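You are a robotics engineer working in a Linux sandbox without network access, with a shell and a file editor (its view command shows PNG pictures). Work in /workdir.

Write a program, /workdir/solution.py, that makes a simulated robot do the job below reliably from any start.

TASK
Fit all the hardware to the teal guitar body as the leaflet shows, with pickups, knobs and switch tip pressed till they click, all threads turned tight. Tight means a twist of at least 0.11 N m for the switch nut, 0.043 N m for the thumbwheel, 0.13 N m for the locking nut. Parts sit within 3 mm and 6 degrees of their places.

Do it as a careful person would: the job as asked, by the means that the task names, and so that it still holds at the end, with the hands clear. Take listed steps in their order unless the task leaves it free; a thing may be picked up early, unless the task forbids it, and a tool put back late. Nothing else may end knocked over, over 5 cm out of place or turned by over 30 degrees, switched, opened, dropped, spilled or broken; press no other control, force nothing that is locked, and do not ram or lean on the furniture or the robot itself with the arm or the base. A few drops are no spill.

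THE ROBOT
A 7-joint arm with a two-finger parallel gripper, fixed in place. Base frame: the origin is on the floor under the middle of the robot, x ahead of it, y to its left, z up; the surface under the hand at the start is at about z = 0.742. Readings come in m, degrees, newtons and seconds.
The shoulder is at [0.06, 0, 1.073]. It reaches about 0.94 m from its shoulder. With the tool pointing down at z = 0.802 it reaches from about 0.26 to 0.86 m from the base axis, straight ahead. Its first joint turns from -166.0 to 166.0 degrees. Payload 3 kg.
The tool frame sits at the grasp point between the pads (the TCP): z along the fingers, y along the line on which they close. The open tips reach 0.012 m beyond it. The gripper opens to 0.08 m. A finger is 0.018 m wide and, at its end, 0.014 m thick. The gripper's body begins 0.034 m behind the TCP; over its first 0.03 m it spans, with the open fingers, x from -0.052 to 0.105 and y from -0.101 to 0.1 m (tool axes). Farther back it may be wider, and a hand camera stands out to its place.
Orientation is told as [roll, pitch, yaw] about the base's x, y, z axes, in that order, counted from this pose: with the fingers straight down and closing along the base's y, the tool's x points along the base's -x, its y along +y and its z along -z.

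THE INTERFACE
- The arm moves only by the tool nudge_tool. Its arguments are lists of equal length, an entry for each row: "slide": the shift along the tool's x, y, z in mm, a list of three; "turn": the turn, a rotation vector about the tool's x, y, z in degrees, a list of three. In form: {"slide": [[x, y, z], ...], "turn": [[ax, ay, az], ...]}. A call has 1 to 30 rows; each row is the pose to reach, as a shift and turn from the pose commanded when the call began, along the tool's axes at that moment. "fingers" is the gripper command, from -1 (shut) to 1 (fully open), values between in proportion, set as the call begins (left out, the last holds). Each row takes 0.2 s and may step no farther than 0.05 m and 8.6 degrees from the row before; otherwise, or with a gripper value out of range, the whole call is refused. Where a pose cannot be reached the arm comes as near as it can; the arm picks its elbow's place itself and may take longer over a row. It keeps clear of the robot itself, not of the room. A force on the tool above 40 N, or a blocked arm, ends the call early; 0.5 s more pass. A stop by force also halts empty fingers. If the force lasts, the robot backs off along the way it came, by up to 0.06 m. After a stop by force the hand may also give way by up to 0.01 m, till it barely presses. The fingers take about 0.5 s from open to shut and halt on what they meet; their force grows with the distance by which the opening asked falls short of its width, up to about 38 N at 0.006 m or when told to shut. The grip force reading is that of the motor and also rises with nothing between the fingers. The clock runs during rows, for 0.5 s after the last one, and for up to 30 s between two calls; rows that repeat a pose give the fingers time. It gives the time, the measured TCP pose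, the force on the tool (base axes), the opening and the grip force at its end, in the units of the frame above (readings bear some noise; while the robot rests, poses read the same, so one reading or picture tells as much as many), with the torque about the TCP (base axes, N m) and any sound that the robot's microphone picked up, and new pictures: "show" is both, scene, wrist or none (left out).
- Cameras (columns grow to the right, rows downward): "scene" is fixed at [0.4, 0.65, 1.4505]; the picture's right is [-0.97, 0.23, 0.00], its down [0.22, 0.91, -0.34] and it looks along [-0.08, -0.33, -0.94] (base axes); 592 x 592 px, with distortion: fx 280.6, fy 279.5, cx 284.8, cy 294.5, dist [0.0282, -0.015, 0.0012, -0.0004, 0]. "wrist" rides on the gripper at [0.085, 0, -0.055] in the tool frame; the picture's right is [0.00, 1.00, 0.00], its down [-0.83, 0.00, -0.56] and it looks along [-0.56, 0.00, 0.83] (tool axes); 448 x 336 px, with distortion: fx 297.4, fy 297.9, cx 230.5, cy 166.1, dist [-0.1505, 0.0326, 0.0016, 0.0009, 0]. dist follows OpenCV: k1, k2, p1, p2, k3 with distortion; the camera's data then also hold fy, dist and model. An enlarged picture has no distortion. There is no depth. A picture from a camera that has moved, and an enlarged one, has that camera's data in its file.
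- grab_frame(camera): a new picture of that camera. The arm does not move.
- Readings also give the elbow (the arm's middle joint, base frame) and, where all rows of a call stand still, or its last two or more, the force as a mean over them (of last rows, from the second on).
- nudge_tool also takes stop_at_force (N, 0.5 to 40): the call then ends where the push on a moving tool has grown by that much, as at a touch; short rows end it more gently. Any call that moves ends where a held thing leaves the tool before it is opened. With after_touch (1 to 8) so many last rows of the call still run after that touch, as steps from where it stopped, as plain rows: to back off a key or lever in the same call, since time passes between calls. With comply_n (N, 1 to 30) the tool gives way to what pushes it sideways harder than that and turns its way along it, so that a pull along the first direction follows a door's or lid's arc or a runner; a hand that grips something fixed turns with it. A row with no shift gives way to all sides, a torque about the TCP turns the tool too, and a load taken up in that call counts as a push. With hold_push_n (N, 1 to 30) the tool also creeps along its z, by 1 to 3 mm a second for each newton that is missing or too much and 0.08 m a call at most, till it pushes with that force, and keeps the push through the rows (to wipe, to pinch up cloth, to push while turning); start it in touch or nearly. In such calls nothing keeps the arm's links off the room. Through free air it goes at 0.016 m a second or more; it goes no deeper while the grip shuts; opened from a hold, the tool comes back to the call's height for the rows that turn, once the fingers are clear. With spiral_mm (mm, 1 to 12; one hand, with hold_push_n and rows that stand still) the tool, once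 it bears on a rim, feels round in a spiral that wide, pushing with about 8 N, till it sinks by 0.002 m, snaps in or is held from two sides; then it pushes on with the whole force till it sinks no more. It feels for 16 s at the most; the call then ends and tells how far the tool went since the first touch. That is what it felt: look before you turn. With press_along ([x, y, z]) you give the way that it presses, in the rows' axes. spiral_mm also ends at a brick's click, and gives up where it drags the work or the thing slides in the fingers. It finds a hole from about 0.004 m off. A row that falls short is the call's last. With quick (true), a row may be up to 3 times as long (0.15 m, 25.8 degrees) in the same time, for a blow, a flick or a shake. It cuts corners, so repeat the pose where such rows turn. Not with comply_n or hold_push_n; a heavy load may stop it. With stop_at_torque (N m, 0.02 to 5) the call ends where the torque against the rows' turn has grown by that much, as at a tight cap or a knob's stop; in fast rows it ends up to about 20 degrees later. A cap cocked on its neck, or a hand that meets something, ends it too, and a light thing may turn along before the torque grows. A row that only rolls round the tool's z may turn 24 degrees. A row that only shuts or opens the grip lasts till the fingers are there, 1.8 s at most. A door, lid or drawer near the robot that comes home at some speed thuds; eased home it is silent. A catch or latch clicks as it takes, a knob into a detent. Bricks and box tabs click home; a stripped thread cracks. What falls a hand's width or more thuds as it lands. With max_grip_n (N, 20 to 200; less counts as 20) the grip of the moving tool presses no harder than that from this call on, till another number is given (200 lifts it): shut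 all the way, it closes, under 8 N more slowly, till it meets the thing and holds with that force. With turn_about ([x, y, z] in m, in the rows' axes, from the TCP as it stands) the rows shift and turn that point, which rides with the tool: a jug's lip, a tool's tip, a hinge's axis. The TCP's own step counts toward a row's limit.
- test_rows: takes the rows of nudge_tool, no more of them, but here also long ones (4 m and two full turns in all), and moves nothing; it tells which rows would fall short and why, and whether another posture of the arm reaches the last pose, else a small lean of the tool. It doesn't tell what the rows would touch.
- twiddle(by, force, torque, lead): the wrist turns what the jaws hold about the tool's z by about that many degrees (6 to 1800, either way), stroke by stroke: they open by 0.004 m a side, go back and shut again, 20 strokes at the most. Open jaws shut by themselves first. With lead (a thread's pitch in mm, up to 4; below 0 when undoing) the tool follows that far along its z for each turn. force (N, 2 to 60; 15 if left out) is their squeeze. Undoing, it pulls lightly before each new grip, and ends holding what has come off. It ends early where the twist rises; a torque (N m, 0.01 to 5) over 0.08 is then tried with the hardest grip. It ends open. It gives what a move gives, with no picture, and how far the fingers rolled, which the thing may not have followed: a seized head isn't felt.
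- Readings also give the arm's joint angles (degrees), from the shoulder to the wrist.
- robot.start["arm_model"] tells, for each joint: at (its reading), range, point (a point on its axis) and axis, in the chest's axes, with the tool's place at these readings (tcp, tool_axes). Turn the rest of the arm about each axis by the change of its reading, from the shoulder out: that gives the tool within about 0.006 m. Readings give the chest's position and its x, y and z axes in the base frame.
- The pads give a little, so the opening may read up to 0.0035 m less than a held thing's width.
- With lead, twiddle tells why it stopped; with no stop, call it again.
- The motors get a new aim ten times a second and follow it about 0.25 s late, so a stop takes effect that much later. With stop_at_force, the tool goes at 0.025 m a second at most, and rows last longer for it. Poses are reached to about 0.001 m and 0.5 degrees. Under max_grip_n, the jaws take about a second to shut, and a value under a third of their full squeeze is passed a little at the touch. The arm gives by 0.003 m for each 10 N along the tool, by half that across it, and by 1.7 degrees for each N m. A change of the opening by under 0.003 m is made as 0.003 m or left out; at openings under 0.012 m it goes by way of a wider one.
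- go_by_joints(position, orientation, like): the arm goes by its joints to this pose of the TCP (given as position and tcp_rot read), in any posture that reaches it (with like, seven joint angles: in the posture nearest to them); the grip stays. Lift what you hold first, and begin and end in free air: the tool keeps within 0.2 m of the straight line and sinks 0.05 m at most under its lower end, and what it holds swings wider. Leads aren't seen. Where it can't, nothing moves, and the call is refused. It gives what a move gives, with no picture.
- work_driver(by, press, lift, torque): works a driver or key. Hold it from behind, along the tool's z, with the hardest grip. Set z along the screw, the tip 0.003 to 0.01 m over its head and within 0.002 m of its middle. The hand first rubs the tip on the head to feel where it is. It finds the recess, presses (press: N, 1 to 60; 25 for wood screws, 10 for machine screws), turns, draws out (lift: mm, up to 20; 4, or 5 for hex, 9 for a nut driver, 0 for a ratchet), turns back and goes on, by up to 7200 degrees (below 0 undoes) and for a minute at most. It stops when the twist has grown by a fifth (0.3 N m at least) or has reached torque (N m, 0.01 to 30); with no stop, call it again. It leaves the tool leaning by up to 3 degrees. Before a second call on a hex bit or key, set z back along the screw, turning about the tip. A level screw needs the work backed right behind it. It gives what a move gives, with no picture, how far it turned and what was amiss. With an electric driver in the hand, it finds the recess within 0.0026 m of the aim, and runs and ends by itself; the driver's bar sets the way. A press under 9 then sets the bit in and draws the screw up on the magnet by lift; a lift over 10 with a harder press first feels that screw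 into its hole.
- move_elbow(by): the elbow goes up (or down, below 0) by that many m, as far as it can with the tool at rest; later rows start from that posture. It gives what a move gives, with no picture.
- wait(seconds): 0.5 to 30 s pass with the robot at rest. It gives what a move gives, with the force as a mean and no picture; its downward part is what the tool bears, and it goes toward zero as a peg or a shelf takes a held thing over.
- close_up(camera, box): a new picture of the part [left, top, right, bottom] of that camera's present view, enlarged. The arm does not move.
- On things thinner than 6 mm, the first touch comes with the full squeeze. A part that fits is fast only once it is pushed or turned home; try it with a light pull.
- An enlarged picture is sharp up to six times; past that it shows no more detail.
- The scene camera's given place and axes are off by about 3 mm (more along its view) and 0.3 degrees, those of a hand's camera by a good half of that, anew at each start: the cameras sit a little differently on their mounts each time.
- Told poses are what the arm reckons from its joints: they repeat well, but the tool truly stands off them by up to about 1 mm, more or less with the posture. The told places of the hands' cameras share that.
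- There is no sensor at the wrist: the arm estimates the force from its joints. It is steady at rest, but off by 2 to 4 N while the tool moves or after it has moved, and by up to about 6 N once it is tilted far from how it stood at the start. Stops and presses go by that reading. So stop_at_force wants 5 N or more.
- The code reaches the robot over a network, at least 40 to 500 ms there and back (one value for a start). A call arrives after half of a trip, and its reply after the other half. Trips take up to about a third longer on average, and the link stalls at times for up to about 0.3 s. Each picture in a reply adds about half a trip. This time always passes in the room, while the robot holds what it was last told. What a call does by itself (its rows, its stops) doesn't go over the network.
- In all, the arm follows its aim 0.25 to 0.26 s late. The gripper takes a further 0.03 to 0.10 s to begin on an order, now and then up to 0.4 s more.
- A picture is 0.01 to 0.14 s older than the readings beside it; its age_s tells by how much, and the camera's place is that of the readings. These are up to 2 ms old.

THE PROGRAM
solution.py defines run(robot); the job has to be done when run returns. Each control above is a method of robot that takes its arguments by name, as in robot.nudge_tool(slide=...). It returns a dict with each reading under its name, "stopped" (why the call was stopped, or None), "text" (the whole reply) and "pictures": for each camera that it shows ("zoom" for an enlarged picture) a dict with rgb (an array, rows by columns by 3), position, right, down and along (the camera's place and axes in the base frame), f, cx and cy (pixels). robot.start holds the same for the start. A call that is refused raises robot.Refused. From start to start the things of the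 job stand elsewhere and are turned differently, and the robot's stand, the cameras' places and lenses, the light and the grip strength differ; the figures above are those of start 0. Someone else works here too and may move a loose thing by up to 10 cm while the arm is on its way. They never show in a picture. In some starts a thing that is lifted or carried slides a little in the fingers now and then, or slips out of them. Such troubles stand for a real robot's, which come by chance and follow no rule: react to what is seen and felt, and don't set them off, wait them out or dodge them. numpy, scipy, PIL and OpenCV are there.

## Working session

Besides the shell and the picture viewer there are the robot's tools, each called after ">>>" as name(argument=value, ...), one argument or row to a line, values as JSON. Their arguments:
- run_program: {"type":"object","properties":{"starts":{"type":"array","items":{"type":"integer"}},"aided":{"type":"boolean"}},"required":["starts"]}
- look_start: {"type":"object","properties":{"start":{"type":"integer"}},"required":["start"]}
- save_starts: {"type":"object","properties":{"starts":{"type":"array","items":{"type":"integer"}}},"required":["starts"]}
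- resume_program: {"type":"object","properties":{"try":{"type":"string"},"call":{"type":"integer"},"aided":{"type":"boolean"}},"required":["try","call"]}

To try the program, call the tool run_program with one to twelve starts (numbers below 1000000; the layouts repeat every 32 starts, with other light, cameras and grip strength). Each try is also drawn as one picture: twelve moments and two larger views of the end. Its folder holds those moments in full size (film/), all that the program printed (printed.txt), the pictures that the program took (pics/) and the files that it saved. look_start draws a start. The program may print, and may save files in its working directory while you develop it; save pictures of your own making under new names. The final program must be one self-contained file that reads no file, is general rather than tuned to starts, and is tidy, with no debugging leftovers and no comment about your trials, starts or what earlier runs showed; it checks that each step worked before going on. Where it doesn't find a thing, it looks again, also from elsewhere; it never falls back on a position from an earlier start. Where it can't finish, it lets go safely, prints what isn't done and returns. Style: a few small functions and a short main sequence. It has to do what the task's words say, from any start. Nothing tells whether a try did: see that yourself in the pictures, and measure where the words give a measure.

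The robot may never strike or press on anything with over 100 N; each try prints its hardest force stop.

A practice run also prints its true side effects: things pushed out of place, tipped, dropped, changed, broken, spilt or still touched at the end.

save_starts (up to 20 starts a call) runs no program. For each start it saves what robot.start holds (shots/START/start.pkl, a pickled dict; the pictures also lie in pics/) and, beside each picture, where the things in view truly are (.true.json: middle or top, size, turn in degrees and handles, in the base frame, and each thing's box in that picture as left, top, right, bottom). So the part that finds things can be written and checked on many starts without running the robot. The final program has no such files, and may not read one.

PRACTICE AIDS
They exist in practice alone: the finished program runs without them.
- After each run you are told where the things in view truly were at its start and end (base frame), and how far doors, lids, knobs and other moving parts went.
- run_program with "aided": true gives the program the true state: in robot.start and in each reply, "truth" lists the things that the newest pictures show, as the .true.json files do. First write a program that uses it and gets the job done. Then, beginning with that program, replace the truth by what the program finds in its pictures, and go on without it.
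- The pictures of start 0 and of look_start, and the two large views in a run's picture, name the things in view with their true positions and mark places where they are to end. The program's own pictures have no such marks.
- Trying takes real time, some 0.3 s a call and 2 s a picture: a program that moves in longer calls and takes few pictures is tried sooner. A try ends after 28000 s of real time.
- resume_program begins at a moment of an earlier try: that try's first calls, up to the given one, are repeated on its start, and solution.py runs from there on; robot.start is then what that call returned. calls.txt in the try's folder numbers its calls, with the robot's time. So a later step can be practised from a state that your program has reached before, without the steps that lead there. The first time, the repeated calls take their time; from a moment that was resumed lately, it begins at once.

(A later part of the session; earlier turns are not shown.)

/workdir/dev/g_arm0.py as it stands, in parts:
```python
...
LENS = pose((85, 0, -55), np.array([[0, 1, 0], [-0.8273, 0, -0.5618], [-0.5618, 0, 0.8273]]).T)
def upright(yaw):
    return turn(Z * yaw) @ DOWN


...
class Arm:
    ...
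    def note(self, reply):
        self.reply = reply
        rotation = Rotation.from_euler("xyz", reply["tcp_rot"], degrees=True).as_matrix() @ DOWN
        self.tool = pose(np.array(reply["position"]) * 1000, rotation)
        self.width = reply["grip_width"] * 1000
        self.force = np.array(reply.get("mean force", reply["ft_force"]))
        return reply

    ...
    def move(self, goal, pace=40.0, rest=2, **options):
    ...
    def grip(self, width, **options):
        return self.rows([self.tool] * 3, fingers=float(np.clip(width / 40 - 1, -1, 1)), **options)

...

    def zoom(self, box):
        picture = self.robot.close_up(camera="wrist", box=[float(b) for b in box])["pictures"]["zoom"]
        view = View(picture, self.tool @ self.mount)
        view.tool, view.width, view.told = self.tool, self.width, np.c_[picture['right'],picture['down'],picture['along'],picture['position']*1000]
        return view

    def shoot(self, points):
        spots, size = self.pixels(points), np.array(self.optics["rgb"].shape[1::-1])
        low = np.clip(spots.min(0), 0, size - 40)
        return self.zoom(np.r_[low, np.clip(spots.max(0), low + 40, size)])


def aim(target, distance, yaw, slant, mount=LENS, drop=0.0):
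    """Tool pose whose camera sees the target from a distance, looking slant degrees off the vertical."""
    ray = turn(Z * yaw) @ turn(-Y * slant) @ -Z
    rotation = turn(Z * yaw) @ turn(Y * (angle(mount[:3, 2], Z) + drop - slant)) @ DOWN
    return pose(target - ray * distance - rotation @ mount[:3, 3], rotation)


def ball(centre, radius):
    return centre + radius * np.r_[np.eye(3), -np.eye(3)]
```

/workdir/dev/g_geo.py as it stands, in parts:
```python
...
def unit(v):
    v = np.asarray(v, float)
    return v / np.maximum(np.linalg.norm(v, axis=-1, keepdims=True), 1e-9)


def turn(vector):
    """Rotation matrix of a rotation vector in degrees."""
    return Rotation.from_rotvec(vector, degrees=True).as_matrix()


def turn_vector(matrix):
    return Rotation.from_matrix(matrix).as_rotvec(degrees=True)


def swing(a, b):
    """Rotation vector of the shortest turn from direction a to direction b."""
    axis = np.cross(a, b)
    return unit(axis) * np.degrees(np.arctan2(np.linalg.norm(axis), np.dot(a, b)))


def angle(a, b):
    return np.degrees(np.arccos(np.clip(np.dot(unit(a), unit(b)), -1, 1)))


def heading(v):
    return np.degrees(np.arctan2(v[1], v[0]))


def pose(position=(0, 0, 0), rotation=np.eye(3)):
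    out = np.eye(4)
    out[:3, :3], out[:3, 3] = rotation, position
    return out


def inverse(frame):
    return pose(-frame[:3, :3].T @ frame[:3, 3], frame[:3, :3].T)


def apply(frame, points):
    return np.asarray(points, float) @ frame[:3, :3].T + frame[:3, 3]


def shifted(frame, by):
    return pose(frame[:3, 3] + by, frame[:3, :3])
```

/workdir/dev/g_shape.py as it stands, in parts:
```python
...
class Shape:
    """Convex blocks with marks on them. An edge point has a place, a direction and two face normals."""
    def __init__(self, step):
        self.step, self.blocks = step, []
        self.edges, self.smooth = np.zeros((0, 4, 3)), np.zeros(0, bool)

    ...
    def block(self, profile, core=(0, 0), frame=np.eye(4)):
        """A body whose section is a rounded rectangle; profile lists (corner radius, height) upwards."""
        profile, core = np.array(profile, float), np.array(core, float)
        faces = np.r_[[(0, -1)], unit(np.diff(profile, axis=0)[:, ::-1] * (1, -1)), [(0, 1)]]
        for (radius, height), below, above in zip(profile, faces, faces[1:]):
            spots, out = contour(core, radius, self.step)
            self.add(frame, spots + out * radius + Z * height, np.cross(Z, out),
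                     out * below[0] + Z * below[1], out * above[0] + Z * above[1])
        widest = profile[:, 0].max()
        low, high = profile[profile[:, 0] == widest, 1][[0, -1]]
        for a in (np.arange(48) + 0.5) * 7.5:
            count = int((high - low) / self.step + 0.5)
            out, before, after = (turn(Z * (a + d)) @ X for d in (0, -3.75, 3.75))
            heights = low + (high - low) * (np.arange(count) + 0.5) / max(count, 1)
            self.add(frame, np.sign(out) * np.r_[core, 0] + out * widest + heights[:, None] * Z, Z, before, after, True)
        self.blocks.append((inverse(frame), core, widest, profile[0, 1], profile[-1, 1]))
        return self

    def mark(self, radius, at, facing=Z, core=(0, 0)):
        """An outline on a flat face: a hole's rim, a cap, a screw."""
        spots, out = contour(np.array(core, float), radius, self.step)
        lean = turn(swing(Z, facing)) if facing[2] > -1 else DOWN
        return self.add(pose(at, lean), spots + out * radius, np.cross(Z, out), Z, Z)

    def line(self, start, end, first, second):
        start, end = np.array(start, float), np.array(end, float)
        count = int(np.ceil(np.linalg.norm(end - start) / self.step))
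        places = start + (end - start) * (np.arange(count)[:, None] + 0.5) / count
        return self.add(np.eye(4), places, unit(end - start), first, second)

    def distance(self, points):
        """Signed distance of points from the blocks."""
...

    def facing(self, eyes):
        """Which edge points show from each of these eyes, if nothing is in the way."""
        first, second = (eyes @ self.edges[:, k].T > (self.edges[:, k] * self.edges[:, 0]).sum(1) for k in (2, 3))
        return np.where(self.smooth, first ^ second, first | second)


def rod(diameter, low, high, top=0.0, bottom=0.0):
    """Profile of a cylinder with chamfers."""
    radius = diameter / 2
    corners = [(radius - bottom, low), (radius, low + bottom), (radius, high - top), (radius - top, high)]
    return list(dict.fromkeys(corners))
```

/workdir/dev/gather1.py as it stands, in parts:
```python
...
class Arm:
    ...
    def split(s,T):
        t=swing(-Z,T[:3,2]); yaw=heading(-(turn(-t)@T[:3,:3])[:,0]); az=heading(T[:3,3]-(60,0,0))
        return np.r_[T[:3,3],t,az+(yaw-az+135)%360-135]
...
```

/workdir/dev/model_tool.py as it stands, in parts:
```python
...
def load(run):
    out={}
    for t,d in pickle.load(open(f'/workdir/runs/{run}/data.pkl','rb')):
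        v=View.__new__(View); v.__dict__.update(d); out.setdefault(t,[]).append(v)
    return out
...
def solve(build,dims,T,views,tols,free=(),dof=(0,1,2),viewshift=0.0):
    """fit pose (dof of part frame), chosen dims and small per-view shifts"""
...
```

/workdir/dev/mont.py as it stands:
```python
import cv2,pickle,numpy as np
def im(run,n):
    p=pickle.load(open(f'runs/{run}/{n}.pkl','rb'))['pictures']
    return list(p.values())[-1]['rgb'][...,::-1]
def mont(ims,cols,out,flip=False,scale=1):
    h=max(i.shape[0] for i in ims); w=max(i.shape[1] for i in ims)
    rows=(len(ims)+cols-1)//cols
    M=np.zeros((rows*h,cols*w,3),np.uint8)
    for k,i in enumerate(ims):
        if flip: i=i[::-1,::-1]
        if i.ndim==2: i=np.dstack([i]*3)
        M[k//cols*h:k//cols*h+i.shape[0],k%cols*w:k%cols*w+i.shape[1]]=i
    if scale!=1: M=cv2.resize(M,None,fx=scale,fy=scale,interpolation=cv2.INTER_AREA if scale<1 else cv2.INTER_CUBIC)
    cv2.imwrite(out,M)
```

```bash
cd /workdir; cat > dev/g_view.py <<'E'


class View:
    """An undistorted picture, the pose of its camera and the things (shape, pose) that block its sight."""

    def __init__(self, picture, frame, blockers=()):
        self.rgb, self.frame, self.blockers = picture["rgb"], frame, list(blockers)
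        self.f, self.centre = picture["f"], np.array([picture["cx"], picture["cy"]])
        self.eye, self.size = frame[:3, 3], np.array(self.rgb.shape[1::-1])

    def project(self, points):
        local = (points - self.eye) @ self.frame[:3, :3]
        depth = np.maximum(local[..., 2], 1.0)
        return self.centre + self.f * local[..., :2] / depth[..., None], depth

    def shows(self, pixels, border=3):
        return ((pixels >= border) & (pixels <= self.size - 1 - border)).all(-1)

    def sees(self, points):
        clear = self.shows(self.project(points)[0])
        for shape, frame in self.blockers:
            clear &= ~shape.hides(apply(inverse(frame), points), apply(inverse(frame), self.eye))
        return clear


@functools.lru_cache(maxsize=8)
def slopes(view, blur):
    """Gradients of the log colours, scaled so that a step reads as its height."""
    smooth = cv2.GaussianBlur(np.log(view.rgb.astype(np.float32) + 25), (0, 0), blur) * (blur * 2.5 / 8)
    return cv2.Sobel(smooth, -1, 1, 0), cv2.Sobel(smooth, -1, 0, 1)


def lookup(image, pixels):
    """Bilinear samples of an image at an array of pixel positions."""
    flat = pixels.reshape(-1, 2).astype(np.float32)
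    padded = np.resize(flat, (len(flat) // 1024 + 1, 1024, 2))
    values = cv2.remap(image, padded, None, cv2.INTER_LINEAR, borderMode=cv2.BORDER_REPLICATE)
    return values.reshape((-1,) + image.shape[2:])[:len(flat)].reshape(pixels.shape[:-1] + image.shape[2:])
E
sed -i '1s/.*/import functools\n\nimport cv2/' dev/g_geo.py
python3 - <<'E'
s=open('/workdir/dev/g_shape.py').read()
s=s.replace('''    def facing(self, eyes):''','''    def hides(self, points, eye):
        """Which points lie behind the blocks, seen from the eye."""
        rays, gone, hidden = unit(eye - points), np.ones(len(points)), np.zeros(len(points), bool)
        for _ in range(10):
            gap = self.distance(points + rays * gone[:, None])
            hidden |= gap < -0.35
            gone += np.minimum(np.abs(gap), 500) + 0.8
        return hidden

    def facing(self, eyes):''')
open('/workdir/dev/g_shape.py','w').write(s)
E
cat > dev/g_parts.py <<'E'


def cylinder(diameter, height, mark=0.0, bore=0.0):
    shape = Shape(max(0.5, diameter / 36)).block(rod(diameter, -height / 2, height / 2, 0.6, 0.6))
    if mark:
        shape.mark(mark / 2, Z * height / 2)
    return shape.mark(bore / 2, -Z * height / 2, -Z) if bore else shape


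def slab(width, length, radius, low, high):
    return Shape(1.2).block([(radius, low), (radius, high)], (width / 2 - radius, length / 2 - radius))


def pickup(width, length, pitch):
    shape = slab(width, length, 5, -13, 13)
    for k in range(6):
        shape.mark(2.1, (0, (k - 2.5) * pitch, 13.3))
    return shape


def ring(width, length, inner_width, inner_length):
    return slab(width, length, 3, -2.5, 2.5).mark(4, Z * 2.5, core=(inner_width / 2 - 4, inner_length / 2 - 4))


def bridge():
    shape = slab(13, 88, 5, -6.5, 2.5)
    for end in (-1, 1):
        shape.mark(2.4, (0, 37 * end, 2.5)).mark(2.4, (0, 37 * end, -6.5), -Z)
    for y in (np.arange(6) - 2.5) * 10.4:
        shape.line((0, y - 4.4, 6.5), (0, y + 4.4, 6.5), unit((1, 0, 1)), unit((-1, 0, 1)))
        for side in (-1, 1):
            slope = unit((side, 0, 1))
            shape.line((3.9 * side, y - 4.4, 2.5), (3.9 * side, y + 4.4, 2.5), Z, slope)
            for end in (-1, 1):
                shape.line((3.9 * side, y + 4.4 * end, 2.5), (0, y + 4.4 * end, 6.5), Y * end, slope)
    return shape


def tailpiece():
    shape = slab(18, 102, 7.8, -7.5, 0.5)
    arch = [np.array((8.5 * np.cos(a), 0, 0.5 + 7 * np.sin(a))) for a in np.linspace(0, np.pi, 13)]
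    faces = [unit(np.cross(b - a, Y)) * -1 for a, b in zip(arch, arch[1:])]
    for end in (-1, 1):
        shape.mark(4.1, (0, 41 * end, 0.5)).mark(4.1, (0, 41 * end, -7.5), -Z)
        for a, b, face in zip(arch, arch[1:], faces):
            shape.line(a + Y * 31 * end, b + Y * 31 * end, Y * end, face)
    for spot, before, after in zip(arch[1:], faces, faces[1:]):
        shape.line(spot - Y * 31, spot + Y * 31, before, after, True)
    shape.blocks.append((inverse(pose((0, 0, 0.5), turn(X * 90))), np.array([1.5, 0]), 6.6, -31, 31))
    return shape


def pegs(*rods):
    shape = Shape(0.5)
    for profile in rods:
        shape.block(profile)
    return shape


@functools.lru_cache(maxsize=8)
def fingers(width):
    shape = Shape(0.5)
    for side in (-1, 1):
        lines = [((8.83, 1, 9.8), (8.83, 13, 9.8)), ((8.83, 1, -5.4), (8.83, 7, -5.4)),
                 ((-8.6, 1, -5.5), (-8.6, 7, -5.5)), ((9.05, 9.35, -4.5), (9.05, 9.35, 8)),
                 ((8.95, 14.28, -4.5), (8.95, 14.28, 8)), ((-8.55, 0, -5), (-8.55, 0, -1))]
        for ends in (np.array(lines) + Y * width / 2) * (1, side, 1):
            shape.line(*ends, X, -Z)
        for reach, half, low, high in ((7, 7, -5.5, 10.5), (17, 8, -15, -5.5), (20, 8, -37, -15)):
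            shape.blocks.append((pose(-Y * side * (width / 2 + reach)), np.array([8.2, half - 0.6]), 1.0, low, high))
    return shape


POST = pegs(rod(3.88, 2, 18.6, 1), rod(9.05, 0, 2))
STUD = pegs(rod(5.96, 18.2, 28.2, 1), rod(7, 0, 18.2))
POT = pegs(rod(5.95, 2.6, 13.8, 1))
LEVER = pegs(rod(3.82, 16, 24.3, 1), rod(6, 7.9, 16), rod(10, 6.6, 7.9), rod(11.5, 0, 6.6))
SHAPES = {
    "thumbwheel": cylinder(19, 6, 4.5, 4.5), "spacer": cylinder(15, 10, 7.9, 7.9), "tailpiece": tailpiece(),
    "locking nut": cylinder(18, 14, 0, 6.5), "bridge": bridge(),
    "bridge pickup": pickup(35, 85, 10.45), "neck pickup": pickup(30, 68, 9.85),
    "large ring": ring(49, 101, 36.1, 86.1), "small ring": ring(44, 84, 31.1, 69.1),
    "washer": Shape(0.9).block(rod(33, -0.8, 0.8, 0.5)).mark(6.2, Z * 0.8), "switch nut": cylinder(19, 7, 12.7, 12.7),
    "switch tip": cylinder(10.4, 17, 0, 4.4), "volume knob": cylinder(25, 14.5, 14.9, 6.5),
    "tone knob": cylinder(25, 14.5, 14.9, 6.5)}
E
sed -i 's/def line(self, start, end, first, second):/def line(self, start, end, first, second, smooth=False):/; s/unit(end - start), first, second)/unit(end - start), first, second, smooth)/' dev/g_shape.py
cat > dev/g_fit.py <<'E'


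def visible(shape, frame, view):
    eye = apply(inverse(frame), view.eye)
    edges = shape.edges[shape.facing(eye[None])[0]]
    edges = edges[~shape.hides(edges[:, 0], eye)] if shape.solid else edges
    return edges[view.sees(apply(frame, edges[:, 0]))]


def match(edges, frame, view, reach):
    """For each edge point: its place, the way across it, how far off the picture's edge is, and how clear."""
    points = apply(frame, edges[:, 0])
    across = unit(np.cross(points - view.eye, edges[:, 1] @ frame[:3, :3].T))
    pixels = view.project(points)[0]
    normal = view.project(points + across)[0] - pixels
    scale, normal = np.linalg.norm(normal, axis=1), unit(normal)[:, None]
    spread = max(reach * scale.mean(), 0.8)
    steps = np.arange(-int(2.5 * spread) - 2, int(2.5 * spread) + 3)
    gx, gy = (lookup(g, pixels[:, None] + normal * steps[:, None]) for g in slopes(view, 1.0 if spread < 6 else 2.0))
    with_edge = np.linalg.norm(gx * normal[..., :1] + gy * normal[..., 1:], axis=-1)
    against = np.linalg.norm(gx * normal[..., 1:] - gy * normal[..., :1], axis=-1)[:, 1:-1]
    left, middle, right = with_edge[:, :-2], with_edge[:, 1:-1], with_edge[:, 2:]
    peak = (middle > left) & (middle >= right)
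    offsets = steps[1:-1] + 0.5 * peak * (left - right) / np.minimum(left - 2 * middle + right, -1e-9)
    strength = np.maximum(middle - 1.5 * against - 0.03, 0)
    weights = peak * strength / (strength + 0.1) * np.exp(-offsets ** 2 / 2 / spread ** 2)
    best = np.arange(len(points)), weights.argmax(1)
    return points, across, offsets[best] / scale, weights[best]


def refine(shape, frame, views, reaches, give, prior=None):
    """Fit a pose to the pictures' edges; give is how far it may leave the prior (mm and degrees, six numbers).

    Returns the pose and the share of the shape's edges that the pictures bear out."""
    prior = frame if prior is None else prior
    stiffness = np.r_[1 / np.square(give), np.full(3 * len(views), 1 / 0.25 ** 2)]
    drifts, support = np.zeros((len(views), 3)), []
    for stage, reach in enumerate(reaches):
        if stage % 3 == 0:
            shown = [visible(shape, frame, view) for view in views]
        state = np.r_[frame[:3, 3] - prior[:3, 3], turn_vector(frame[:3, :3] @ prior[:3, :3].T), drifts.ravel()]
        matrix, pull, support = np.diag(stiffness), -stiffness * state, []
        for k, (view, edges) in enumerate(zip(views, shown)):
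            if len(edges) < 8:
                continue
            points, across, offsets, weights = match(edges, shifted(frame, drifts[k]), view, reach)
            rows = np.zeros((len(points), len(state)))
            rows[:, :3] = rows[:, 6 + 3 * k:9 + 3 * k] = across
            rows[:, 3:6] = np.radians(np.cross(points - frame[:3, 3], across))
            weighted = rows.T * weights * min(1, 60 / len(points)) / (0.5 * reach) ** 2
            matrix, pull = matrix + weighted @ rows, pull + weighted @ offsets
            support.extend(weights)
        step = np.linalg.solve(matrix, pull)
        frame = pose(frame[:3, 3] + step[:3], turn(step[3:6]) @ frame[:3, :3])
        drifts += step[6:].reshape(-1, 3)
    return frame, float(np.mean(support)) if support else 0.0


def grid(*axes):
    return np.stack(np.meshgrid(*axes, indexing="ij"), -1).reshape(-1, len(axes))


def slide(shape, frame, views, spans, step):
    """The shift within these spans that lays the shape on the most edges."""
    shifts = grid(*(np.arange(-int(s / step), int(s / step) + 1) * step for s in spans))
    total = np.zeros(len(shifts))
    for view in views:
        edges = visible(shape, frame, view)
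        edges = edges[::len(edges) // 100 + 1]
        if len(edges) < 8:
            continue
        points = apply(frame, edges[:, 0])
        pixels, depth = view.project(points)
        along = unit(view.project(points + edges[:, 1] @ frame[:3, :3].T)[0] - pixels)
        spots = view.project(points + shifts[:, None])[0]
        gx, gy = (lookup(g, spots) for g in slopes(view, round(max(1.0, 0.55 * step * view.f / depth.mean()), 1)))
        strength = np.linalg.norm(gx * along[:, 1:] - gy * along[:, :1], axis=-1)
        strength = np.maximum(strength - np.linalg.norm(gx * along[:, :1] + gy * along[:, 1:], axis=-1), 0)
        total += (strength / (strength + 0.15)).mean(1)
    return shifted(frame, shifts[total.argmax()])
E
sed -i 's/        self.step, self.blocks = step, \[\]/        self.step, self.blocks, self.solid = step, [], False/; s/^        self.blocks.append((inverse(frame), core, widest, profile\[0, 1\], profile\[-1, 1\]))/&\n        self.solid = True/' dev/g_shape.py
cat > dev/lib.py <<'E'
import sys,pickle,time; sys.path.insert(0,'/workdir/dev')
for m in ('g_geo','g_view','g_shape','g_parts','g_fit','g_arm0'): exec(open(f'/workdir/dev/{m}.py').read())
from mont import mont
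np.set_printoptions(precision=2,suppress=True,linewidth=200)
def fine(d):
    return pose(d['tool'][:3,3],Rotation.from_matrix(d['told'][:,:3]@LENS[:3,:3].T).as_matrix())
def mk(d,M,tool=None):
    tool=fine(d) if tool is None else tool
    v=View(dict(rgb=d['rgb'],f=d['f'],cx=d['centre'][0],cy=d['centre'][1]),tool@M,[(fingers(round(d['width'],1)),tool)]); v.width=d['width']; return v
def raw(run):
    out={}
    for t,d in pickle.load(open(f'/workdir/runs/{run}/data.pkl','rb')): out.setdefault(t,[]).append(d)
    return out
def draw(sh,T,v,img=None,col=(0,0,255)):
    I=v.rgb[...,::-1].copy() if img is None else img
    for p in v.project(apply(T,visible(sh,T,v)[:,0]))[0]: cv2.circle(I,(int(p[0]*8+.5),int(p[1]*8+.5)),7,col,-1,cv2.LINE_AA,3)
    return I
E
cat > dev/t4.py <<'E'
exec(open('/workdir/dev/lib.py').read())
MM=pickle.load(open('dev/mounts.pkl','rb'))
for s in MM:
    R=raw(f'010_start{s}')
    for w in (80,50,20):
        vs=[mk(R[f'F{w}_{k}'][0],LENS,np.eye(4)) for k in(-1,1)]
        for v in vs: v.blockers=[]
        sh=fingers(round(vs[0].width,1)); t=time.time()
        T=slide(sh,np.eye(4),vs,(6,6,6),1.0)
        T,sc=refine(sh,T,vs,(1,.8,.6,.4,.3,.2,.15,.1,.1),(3,3,3,.15,.15,.15),np.eye(4))
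        M=inverse(T)@LENS; E=M@inverse(MM[s])
        print(s,w,E[:3,3],turn_vector(E[:3,:3]),round(sc,2),round(time.time()-t,2))
R=raw('009_start0'); ims=[]
vs=[mk(d,MM[0]) for d in R['tail']]
for a in range(0,360,45):
    Rr=turn(turn(Z*a)@X*9)@turn(Z*-135); T,sc=refine(SHAPES['tailpiece'],pose((686.5,256.5,754.3),Rr),vs,(2,1.5,1,1,.7,.5,.4,.3,.2),(9,9,9,20,20,20)); ims.append((sc,T))
sc,T=max(ims,key=lambda x:x[0]); print(sc,T)
mont([draw(SHAPES['tailpiece'],T,v)[::-1,::-1] for v in vs],3,'v/a.png',scale=1.4)
E
python3 dev/t4.py
```

```text
0 80 [-0.17  0.06  0.13] [-0.04  0.14 -0.33] 0.77 0.09
0 50 [-0.16  0.08  0.13] [-0.1   0.12 -0.3 ] 0.76 0.11
0 20 [-0.1   0.1   0.09] [-0.06  0.15 -0.2 ] 0.74 0.08
32 80 [-0.18 -0.36  0.48] [-0.28  0.04 -0.5 ] 0.81 0.08
32 50 [-0.19 -0.35  0.48] [-0.33  0.02 -0.5 ] 0.77 0.08
32 20 [-0.09 -0.29  0.42] [-0.29  0.05 -0.39] 0.78 0.1
64 80 [-0.07 -0.24  0.  ] [-0.19  0.04 -0.4 ] 0.81 0.08
64 50 [-0.12 -0.2   0.03] [-0.26 -0.02 -0.43] 0.79 0.08
64 20 [-0.03 -0.16 -0.02] [-0.21  0.05 -0.28] 0.79 0.08
96 80 [-0.01 -0.21 -0.51] [-0.16  0.07 -0.33] 0.81 0.08
96 50 [-0.01 -0.17 -0.51] [-0.19  0.03 -0.32] 0.76 0.08
96 20 [ 0.02 -0.14 -0.53] [-0.17  0.09 -0.22] 0.79 0.07
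0.4768802820041731 [[ -0.72   0.69   0.09 686.19]
 [ -0.7   -0.71  -0.12 256.07]
 [ -0.02  -0.15   0.99 754.26]
 [  0.     0.     0.     1.  ]]
```

View /workdir/v/a.png

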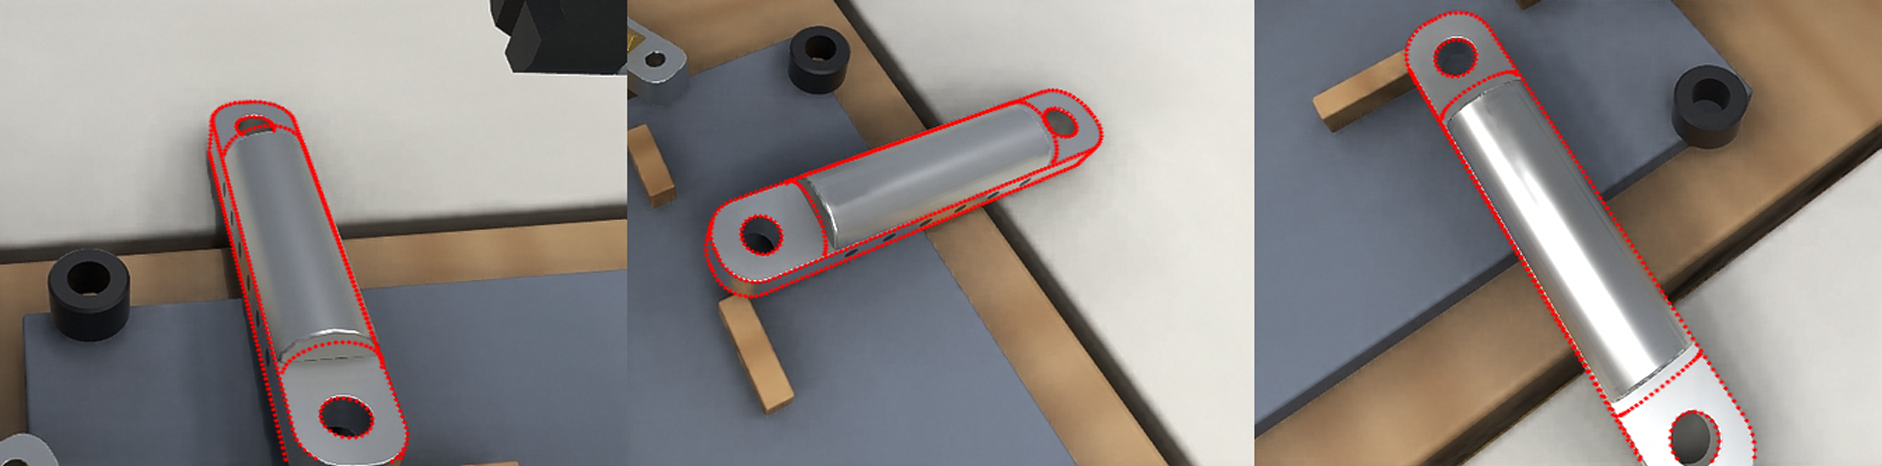

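```bash
cd /workdir; python3 - <<'E'
s=open('/workdir/dev/g_parts.py').read()
s=s.replace("a + Y * 31 * end, b + Y * 31 * end","a + Y * 28.6 * end, b + Y * 28.6 * end").replace("spot - Y * 31, spot + Y * 31","spot - Y * 28.6, spot + Y * 28.6").replace("6.6, -31, 31","6.6, -28.6, 28.6")
s=s.replace("        for a, b, face in zip(arch","        shape.line(arch[0] + Y * 28.6 * end, arch[-1] + Y * 28.6 * end, Y * end, Y * end)\n        for a, b, face in zip(arch")
open('/workdir/dev/g_parts.py','w').write(s)
s=open('/workdir/dev/g_arm0.py').read()
a=s.index('    def zoom(self'); b=s.index('    def shoot')
s=s[:a]+'''    def zoom(self, box):
        picture = self.robot.close_up(camera="wrist", box=[float(b) for b in box])["pictures"]["zoom"]
        axes = np.c_[picture["right"], picture["down"], picture["along"]]
        tool = pose(self.tool[:3, 3], Rotation.from_matrix(axes @ LENS[:3, :3].T).as_matrix())
        view = View(picture, tool @ self.mount, [(fingers(round(self.width)), tool)])
        view.tool, view.width = tool, self.width
        return view

'''+s[b:]
open('/workdir/dev/g_arm0.py','w').write(s)
E
cat > dev/x_lib.py <<'E'


import pickle, time
np.set_printoptions(precision=2, suppress=True, linewidth=200)
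BODY = pose((360,444,740),turn(Z*-45)) @ pose((0.5,-2.3,43.2))
OPT = dict(f=297.4, cx=230.5, cy=166.1, dist=[-0.1505, 0.0326], rgb=np.zeros((336,448,3)))
FINE=(.8,.6,.4,.3,.3,.2,.15,.1,.1)
N=[0]
def show(name, sh, T, v):
    I=v.rgb[...,::-1].copy()
    for p in v.project(apply(T,visible(sh,T,v)[::2,0]))[0]: cv2.circle(I,(int(p[0]*8+.5),int(p[1]*8+.5)),7,(0,0,255),-1,cv2.LINE_AA,3)
    N[0]+=1; cv2.imwrite(f'o{N[0]:02d}_{name}.png',I[::-1,::-1])
def start(robot):
    if 'wrist' not in robot.start.get('pictures',{}): robot.start['pictures']={'wrist':OPT}
    a=Arm(robot); a.mount=shifted(LENS,(3.2,1.8,0.5))
    return a
def calibrate(a):
    a.mount=LENS; vs=[]
    for s in (-1,1):
        v=a.shoot(apply(a.tool,ball(np.array([0,s*(a.width/2+7),0]),20))); v.frame,v.eye,v.blockers=LENS,LENS[:3,3],[]; vs.append(v)
    sh=fingers(round(a.width,1)); T=slide(sh,np.eye(4),vs,(6,6,6),1.0)
    T,sc=refine(sh,T,vs,(1,.8,.6,.4,.3,.2,.15,.1,.1),(3,3,3,.02,.02,.02),np.eye(4)); a.mount=inverse(T)@LENS
    print('mount',a.mount[:3,3]-LENS[:3,3],turn_vector(T[:3,:3]),round(sc,2))
def size(sh): return np.abs(sh.edges[:,0]).max(0)
def box(sh,T,pad):
    e=sh.edges[:,0]; return apply(T,grid(*zip(e.min(0)-pad,e.max(0)+pad)))
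def look(a,name,sh,T,yaws,h=45,give=(5,5,5,.1,.1,.1),span=3):
    vs=[]
    for y in yaws:
        a.move(pose(T[:3,3]+Z*h+turn(Z*y)@X*10,upright(y)),rest=3); vs.append(a.shoot(box(sh,T,5)))
    T=slide(sh,T,vs,(span,span,2),.7); T,sc=refine(sh,T,vs,FINE,give); show(name,sh,T,vs[-1])
    print('look',name,T[:3,3],round(heading(T[:3,0]),2),round(angle(T[:3,2],Z),1),round(sc,2)); return T
def inhand(a,name,sh,G,give=(2,.3,2,2,6,2)):
    v=a.shoot(box(sh,a.tool@G,4)); v.frame,v.eye,v.blockers=a.mount,a.mount[:3,3],[(fingers(round(a.width)),np.eye(4))]
    T=slide(sh,G,[v],(3,0,3),.5); T,sc=refine(sh,T,[v],FINE,give,G); show(name,sh,T,v)
    print('inhand',name,T[:3,3],'was',G[:3,3],'turn',turn_vector(T[:3,:3]@G[:3,:3].T),round(sc,2),'w',round(a.width,1)); return T
def say(a,tag,goal=None,text=False):
    r=a.reply; s=''
    if goal is not None: s=f"err {a.tool[:3,3]-goal[:3,3]} {turn_vector(a.tool[:3,:3]@goal[:3,:3].T)}"
    print(tag,s,'F',a.force,'tq',r['wrist_torque'],'w',round(a.width,1),r['gripper_force'],'t',r['time_s'],r['stopped'] or '',{k:v for k,v in r.items() if 'sound' in k or 'heard' in k} or '')
    if text: print('   >>',{k:v for k,v in r.items() if k not in('text','pictures','truth','position','tcp_rot','ft_force','wrist_torque','grip_width','gripper_force','time_s','stopped','joint angles','elbow','chest position','chest axes')}, [l for l in r['text'].split('\n') if l.split(':')[0] not in r])
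def pick(a,name,T,yaw,up,w,**kw):
    sh=SHAPES[name]; g=pose(T[:3,3]+Z*up,upright(yaw))
    a.move(shifted(g,Z*25),fingers=(w+14)/40-1); a.move(shifted(g,Z*6),pace=10); a.move(g,pace=5,stop_at_force=10); say(a,'down',g)
    G=inverse(a.tool)@T; G[1,3]=0
    a.grip(0,**kw); say(a,'grip',g,True)
    a.move(shifted(a.tool,Z*30),pace=10); a.move(shifted(a.tool,Z*70))
    return inhand(a,name,sh,G)
def goal_for(G,T,yaw):
    R=upright(yaw); R=turn(swing(R@G[:3,2],Z))@R
    return pose(T[:3,3]-R@G[:3,3],R)
E
cat > dev/x1.py <<'E'
def run(robot):
    a=start(robot); S=SHAPES
    a.move(pose(apply(BODY,(0,0,160)),upright(45))); a.move(aim(apply(BODY,(100,-70,0)),150,-45,10,drop=20)); calibrate(a)
    P=look(a,'post',POST,BODY@pose((66,-37,0)),(-45,45),60)
    T=look(a,'wheel',S['thumbwheel'],pose((554,296.5,757.3)),(45,-45),70)
    G=pick(a,'thumbwheel',T,-45,9,19,max_grip_n=20)
    g=goal_for(G,shifted(P,Z*(18.6+3)),-45)
    a.move(shifted(g,Z*30)); say(a,'over',g)
    for h in (15,7,2): a.move(shifted(g,Z*h),pace=5); say(a,f'h{h}',g)
    G=inhand(a,'wheel',S['thumbwheel'],G)
    v=a.shoot(box(POST,P,5)); P2,sc=refine(POST,P,[v],FINE,(2,2,.3,.1,.1,.1)); print('post again',P2[:3,3]-P[:3,3],sc)
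    a.move(shifted(g,Z*-18),pace=2,stop_at_force=6); say(a,'touch',g,True)
    G=inhand(a,'wheel',S['thumbwheel'],G)
    for k in range(3):
        a.note(robot.twiddle(by=1800,force=15,torque=0.06,lead=0.7)); say(a,'tw',g,True)
        v=a.shoot(box(POST,P,10)); T=slide(S['thumbwheel'],shifted(P,Z*7),[v],(0,0,5),.4); T,sc=refine(S['thumbwheel'],T,[v],FINE,(.3,.3,3,2,2,.1)); show('w',S['thumbwheel'],T,v); print('wheel at',T[:3,3]-P[:3,3],sc)
    a.move(shifted(a.tool,Z*60))
E
cat > dev/mk.sh <<'E'
#!/bin/sh
cd /workdir/dev; cat g_geo.py g_view.py g_shape.py g_parts.py g_fit.py g_arm0.py x_lib.py "$@" > ../solution.py
E
chmod +x dev/mk.sh; dev/mk.sh x1.py; python3 -c "import solution"
```

```text
(no output)
```

>>> run_program(
  starts=[0],
  aided=true,
)

```text
start 0: the program ran to its end; ended at 199 s after 34 calls; force stops 0; side effects: none; picture: runs/011_start0/film.png
truly, at the start (base frame, m): small pickup ring middle [0.097, 0.592, 0.757], turned 45.0 degrees; large pickup ring middle [0.145, 0.64, 0.757], turned 45.0 degrees; switch washer middle [0.028, 0.588, 0.756], turned -45.0 degrees; bridge middle [0.706, 0.36, 0.751], turned -19.0 degrees; tailpiece middle [0.687, 0.257, 0.755], turned -135.0 degrees; spacer middle [0.47, 0.095, 0.745], turned 143.0 degrees; spacer middle [0.711, 0.288, 0.753], turned 55.0 degrees; neck pickup middle [0.189, 0.792, 0.76], turned 95.0 degrees; bridge pickup middle [0.194, 0.689, 0.761], turned 45.0 degrees; switch nut middle [0.065, 0.552, 0.758], turned -45.0 degrees; switch tip middle [0.015, 0.647, 0.745], turned 134.0 degrees; thumbwheel middle [0.554, 0.297, 0.758], turned -45.0 degrees; locking nut middle [0.578, 0.223, 0.755], turned -2.0 degrees; thumbwheel middle [0.519, 0.262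, 0.758], turned -45.0 degrees; locking nut middle [0.554, 0.131, 0.755], turned 61.0 degrees; volume knob middle [0.512, 0.15, 0.755], turned 38.0 degrees
truly, at the end (base frame, m): small pickup ring middle [0.097, 0.592, 0.757], turned 45.0 degrees; large pickup ring middle [0.145, 0.64, 0.757], turned 45.0 degrees; switch washer middle [0.028, 0.588, 0.756], turned -45.0 degrees; bridge middle [0.706, 0.36, 0.751], turned -19.0 degrees; tailpiece middle [0.687, 0.257, 0.755], turned -135.0 degrees; spacer middle [0.47, 0.095, 0.745], turned 143.0 degrees; spacer middle [0.711, 0.288, 0.753], turned 55.0 degrees; neck pickup middle [0.189, 0.792, 0.76], turned 95.0 degrees; bridge pickup middle [0.194, 0.689, 0.761], turned 45.0 degrees; switch nut middle [0.065, 0.552, 0.758], turned -45.0 degrees; switch tip middle [0.015, 0.647, 0.745], turned 134.0 degrees; thumbwheel middle [0.38, 0.369, 0.789], turned -45.0 degrees; locking nut middle [0.578, 0.223, 0.755], turned -2.0 degrees; thumbwheel middle [0.519, 0.262, 0.758], turned -45.0 degrees; locking nut middle [0.554, 0.131, 0.755], turned 61.0 degrees; volume knob middle [0.512, 0.15, 0.755], turned 38.0 degrees
k wheel [553.89 296.41 757.28] -0.0 0.1 0.57
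down err [-0.09  0.19  0.42] [ 0.07 -0.35  0.1 ] F [ 0.85 -0.35  0.21] tq [0.1, 0.21, -0.04] w 32.9 0.0 t 25.4  
grip err [-0.09  0.19  0.32] [-0.35 -0.21  0.1 ] F [ 0.74 -0.62  0.21] tq [0.08, 0.12, 0.0] w 18.1 17.9 t 27.3  
   >> {'mean force': [0.74, -0.62, 0.21], "joints allow a turn about the tool's z of": [80.0, -320.0]} []
inhand thumbwheel [-0.04 -0.03  9.23] was [-0.17  0.    9.42] turn [-0.95  0.24  0.01] 0.68 w 18.1
over err [-0.31 -0.52 30.88] [ 0.14  0.04 -0.  ] F [-1.19 -0.29 -0.49] tq [0.09, 0.09, -0.06] w 18.1 18.6 t 33.2  
h15 err [-0.21  0.08 14.48] [ 0.14  0.04 -0.  ] F [-0.73 -0.47  0.41] tq [0.2, 0.06, 0.05] w 18.1 18.5 t 35.1  
h7 err [-0.21  0.08  7.38] [ 0.14  0.04 -0.  ] F [-0.58 -0.32  0.6 ] tq [0.11, 0.02, 0.0] w 18.1 18.7 t 36.6  
h2 err [0.29 0.08 1.58] [ 0.14  0.04 -0.  ] F [-0.06 -0.15  1.34] tq [0.15, 0.12, -0.09] w 18.1 18.1 t 38.1  
inhand wheel [-0.07 -0.04  9.24] was [-0.04 -0.03  9.23] turn [ 0.04  0.01 -0.  ] 0.7 w 18.1
post again [ 0.18  0.36 -0.18] 0.4523735515530214
touch err [ -0.01  -0.22 -12.12] [-0.01  0.04 -0.  ] F [-1.2 -1.1  1. ] tq [0.29, -0.01, 0.04] w 18.1 18.4 t 41.3 stopped in row 9: the force on the tool changed by as much as was asked; the commanded pose now lies on the row's line, as far along as the tool got 
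   >> {"joints allow a turn about the tool's z of": [70.0, -350.0], 'stopped in row 9': "the force on the tool changed by as much as was asked; the commanded pose now lies on the row's line, as far along as the tool got"} []
inhand wheel [-0.02 -0.04  9.44] was [-0.07 -0.04  9.24] turn [-0.01  0.07  0.  ] 0.6 w 18.1
tw err [ -0.51  -0.32 -12.02] [ -0.7   -0.43 -50.8 ] F [-0.07 -0.47  1.48] tq [0.09, -0.01, 0.06] w 28.9 0.1 t 109.7  
   >> {'mean force': [-0.07, -0.47, 1.48], 'fingers rolled': 1130.0, 'strokes': 7} []
wheel at [ 0.29 -0.    7.32] 0.5928658137045884
tw err [ -0.01  -0.72 -12.12] [ 0.41  1.08 24.9 ] F [ 0.38 -0.27  0.81] tq [0.07, 0.12, -0.09] w 28.9 0.0 t 185.8 the twist at the wrist rose to the torque asked for 
   >> {'mean force': [0.38, -0.27, 0.81], 'fingers rolled': 1046.0, 'strokes': 8} []
wheel at [-0.16 -0.4   5.09] 0.6392634837116402
tw err [ -0.41  -0.62 -12.12] [ 0.44  1.07 21.9 ] F [-0.29 -0.95  0.71] tq [0.09, -0.05, 0.11] w 27.8 0.1 t 196.9 the twist at the wrist rose to the torque asked for 
   >> {'mean force': [-0.29, -0.95, 0.71], 'fingers rolled': 3.0, 'strokes': 2} []
wheel at [-0.17 -0.43  5.13] 0.6369889427304203
```

```bash
cd /workdir; head -5 runs/011_start0/printed.txt; tail -12 runs/011_start0/calls.txt | cut -c1-250; cat > dev/om.py <<'E'
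import sys,glob,cv2; sys.path.insert(0,'/workdir/dev'); from mont import mont
r=sorted(glob.glob(f'/workdir/runs/{sys.argv[1]}*'))[-1]
fs=sorted(glob.glob(r+'/o*.png')+glob.glob(r+'/o*.jpg'))
if len(sys.argv)>2: fs=eval('fs['+sys.argv[2]+']') if ':' in sys.argv[2] else [f for f in fs if any(k in f.split('/')[-1] for k in sys.argv[2].split(','))]
ims=[cv2.putText(cv2.imread(f),f.split('/')[-1][1:-4],(4,16),0,.6,(0,255,255),2) for f in fs[:24]]
mont(ims,4 if len(ims)<=12 else 6,'/workdir/v/a.png',scale=.8 if len(ims)<=12 else .65)
E
python3 dev/om.py 011
```

```text
mount [2.84 1.54 0.29] [0.   0.01 0.01] 0.76
look post [378.91 369.15 783.49] -45.0 0.1 0.55
look wheel [553.89 296.41 757.28] -0.0 0.1 0.57
down err [-0.09  0.19  0.42] [ 0.07 -0.35  0.1 ] F [ 0.85 -0.35  0.21] tq [0.1, 0.21, -0.04] w 32.9 0.0 t 25.4  
grip err [-0.09  0.19  0.32] [-0.35 -0.21  0.1 ] F [ 0.74 -0.62  0.21] tq [0.08, 0.12, 0.0] w 18.1 17.9 t 27.3  
23 38.1 s nudge_tool
24 38.3 s close_up
25 38.7 s close_up
26 41.3 s nudge_tool
27 41.5 s close_up
28 109.7 s twiddle
29 109.9 s close_up
30 185.8 s twiddle
31 186.1 s close_up
32 196.9 s twiddle
33 197.1 s close_up
34 198.8 s nudge_tool
```

View /workdir/v/a.png

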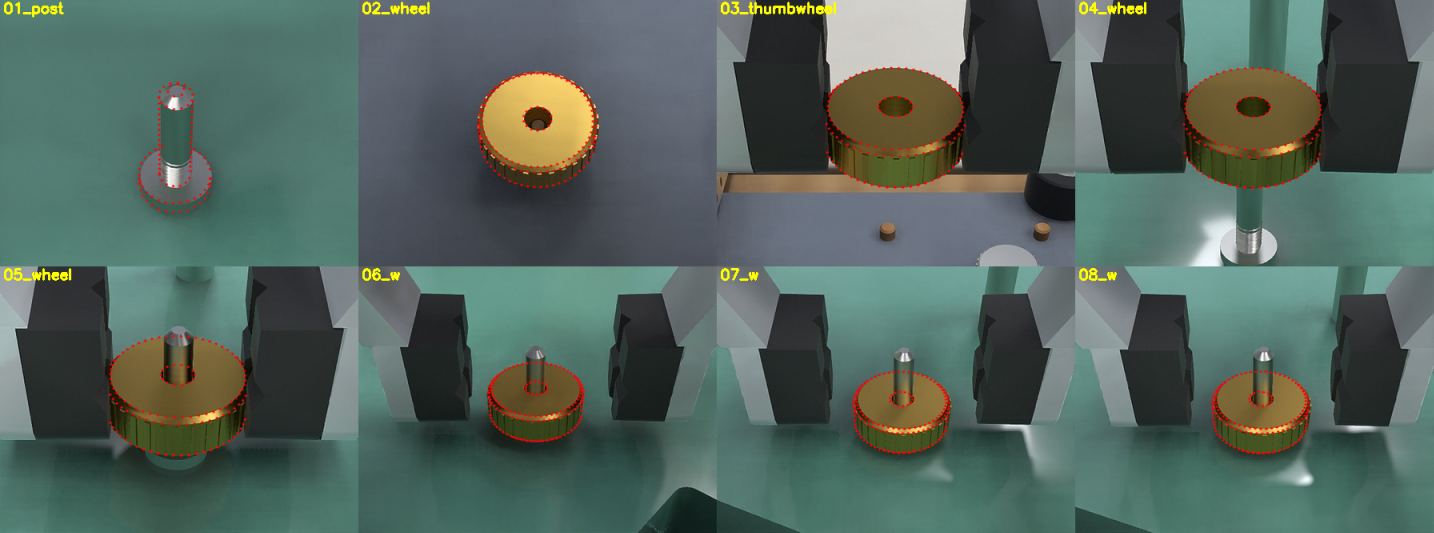

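```bash
cd /workdir; python3 - <<'E'
s=open('/workdir/dev/x_lib.py').read()
s=s.replace("r['stopped'] or '',","(r['stopped'] or '')[:60],").replace("if text: print('   >>',{k:v for k,v in r.items() if k not in(","if text: print('   >>',{k:v for k,v in r.items() if 'joints' not in k and 'stopped' not in k and k not in('mean force',")
s+='''
def down(a,name,G,P,h0,h1,yaw,f=8):
    g=goal_for(G,shifted(P,Z*h0),yaw)
    a.move(shifted(a.tool,Z*(900-a.tool[2,3]))); a.move(pose((*g[:2,3],900),g[:3,:3]));a.move(shifted(g,Z*25))
    for h in (12,6,2): a.move(shifted(g,Z*h),pace=5)
    say(a,'h2',g)
    a.move(shifted(g,Z*(h1-h0)),pace=2,stop_at_force=f); say(a,'touch',g); print('   centre height',(a.tool@G)[2,3]-P[2,3]); return g
def seat(a,name,P,h,R=np.eye(3),span=6):
    sh=SHAPES[name]; T=P@pose(Z*h,R); v=a.shoot(box(sh,T,8)); T=slide(sh,T,[v],(0,0,span),.4); T,sc=refine(sh,T,[v],FINE,(.3,.3,3,2,2,.5)); show('seat'+name,sh,T,v); print('seat',name,T[:3,3]-P[:3,3],round(angle(T[:3,2],Z),1),round(sc,2))
def free(a,by=6):
    a.grip(a.width+by); a.move(shifted(a.tool,Z*35),pace=10)
def over(a,p,yaw):
    a.move(shifted(a.tool,Z*(900-a.tool[2,3]))); a.move(pose((p[0],p[1],900),upright(yaw)))
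'''
open('/workdir/dev/x_lib.py','w').write(s)
E
cat > dev/x2.py <<'E'
def run(robot):
    a=start(robot); S=SHAPES; a.mount=shifted(LENS,(2.9,1.6,.3)); ANY=(5,5,5,15,15,15)
    def get(name,T,yaw,up,w,give=(5,5,5,.1,.1,.1)):
        over(a,T[:3,3],yaw); T=look(a,name,S[name],T,(yaw+70,yaw),80,give); return pick(a,name,T,yaw,up,w,max_grip_n=20)
    def peg(sh,xy):
        over(a,apply(BODY,(*xy,0)),-45); return look(a,'peg',sh,BODY@pose((*xy,0)),(-45,45),70)
    P=peg(POST,(66,37)); G=get('thumbwheel',pose((518.6,261.1,757.3)),-45,9,19); down(a,'',G,P,21.6,4,-45)
    for k in range(3):
        a.note(robot.twiddle(by=1800,force=15,torque=0.08,lead=0.7)); say(a,'tw',None,True)
        if a.reply['stopped']: break
        a.move(shifted(a.tool,-Z*2))
    seat(a,'thumbwheel',P,5)
    PS=[]
    for xy,p in (((115,41),(710.1,287.4,752.3)),((115,-41),(469.6,95,744.5))):
        P=peg(STUD,xy); PS.append(P); G=get('spacer',pose(p),0,9,15); down(a,'',G,P,33.2,3,0); free(a); seat(a,'spacer',P,5)
    T=pose((686.2,256.1,754.3),Rotation.from_matrix([[-.72,.69,.09],[-.7,-.71,-.12],[-.02,-.15,.99]]).as_matrix())
    over(a,T[:3,3],-45); T=look(a,'tail',S['tailpiece'],T,(20,-45),90,ANY)
    R=np.c_[-T[:3,1],-T[:3,0],-T[:3,2]]; R=R if (R[:,0]@upright(-45)[:,0])>0 else R@turn(Z*180)
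    def pick2(name,T,R,up,w):
        g=pose(T[:3,3]+T[:3,2]*up,R); a.move(shifted(g,T[:3,2]*25),fingers=(w+14)/40-1); a.move(shifted(g,T[:3,2]*6),pace=10); a.move(g,pace=5,stop_at_force=10); say(a,'down',g)
        G=inverse(a.tool)@T; G[1,3]=0; a.grip(0,max_grip_n=25); say(a,'grip',g); a.move(shifted(a.tool,Z*30),pace=10); a.move(shifted(a.tool,Z*70)); return inhand(a,name,S[name],G)
    G=pick2('tailpiece',T,R,6,18)
    P=pose((PS[0][:3,3]+PS[1][:3,3])/2,turn(Z*(heading(PS[0][:3,3]-PS[1][:3,3])-90)))
    def yaw_for(G,P):
        R=goal_for(G,P,45); return 45+(heading(P[:3,0])-heading((R@G)[:3,0])+90)%180-90
    down(a,'',G,P,28.2+7.5,15,yaw_for(G,P)); free(a); seat(a,'tailpiece',P,17.5)
    for P,p in zip(PS,((578,222.9,754.3),(553.15,130.3,754.3))):
        G=get('locking nut',pose(p),-30,13.5,18); down(a,'',G,P,35.2,24,-45)
        for k in range(4):
            z=a.tool[2,3]; a.note(robot.twiddle(by=1800,force=15,torque=0.2,lead=1.0)); say(a,'tw',None,True); print('dz',a.tool[2,3]-z); seat(a,'locking nut',P,27)
            if a.reply['stopped']: break
            a.move(shifted(a.tool,-Z*a.reply['fingers rolled']/360*.9))
        a.move(shifted(a.tool,Z*30))
E
dev/mk.sh x2.py; python3 -c "import solution"
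```

```text
(no output)
```

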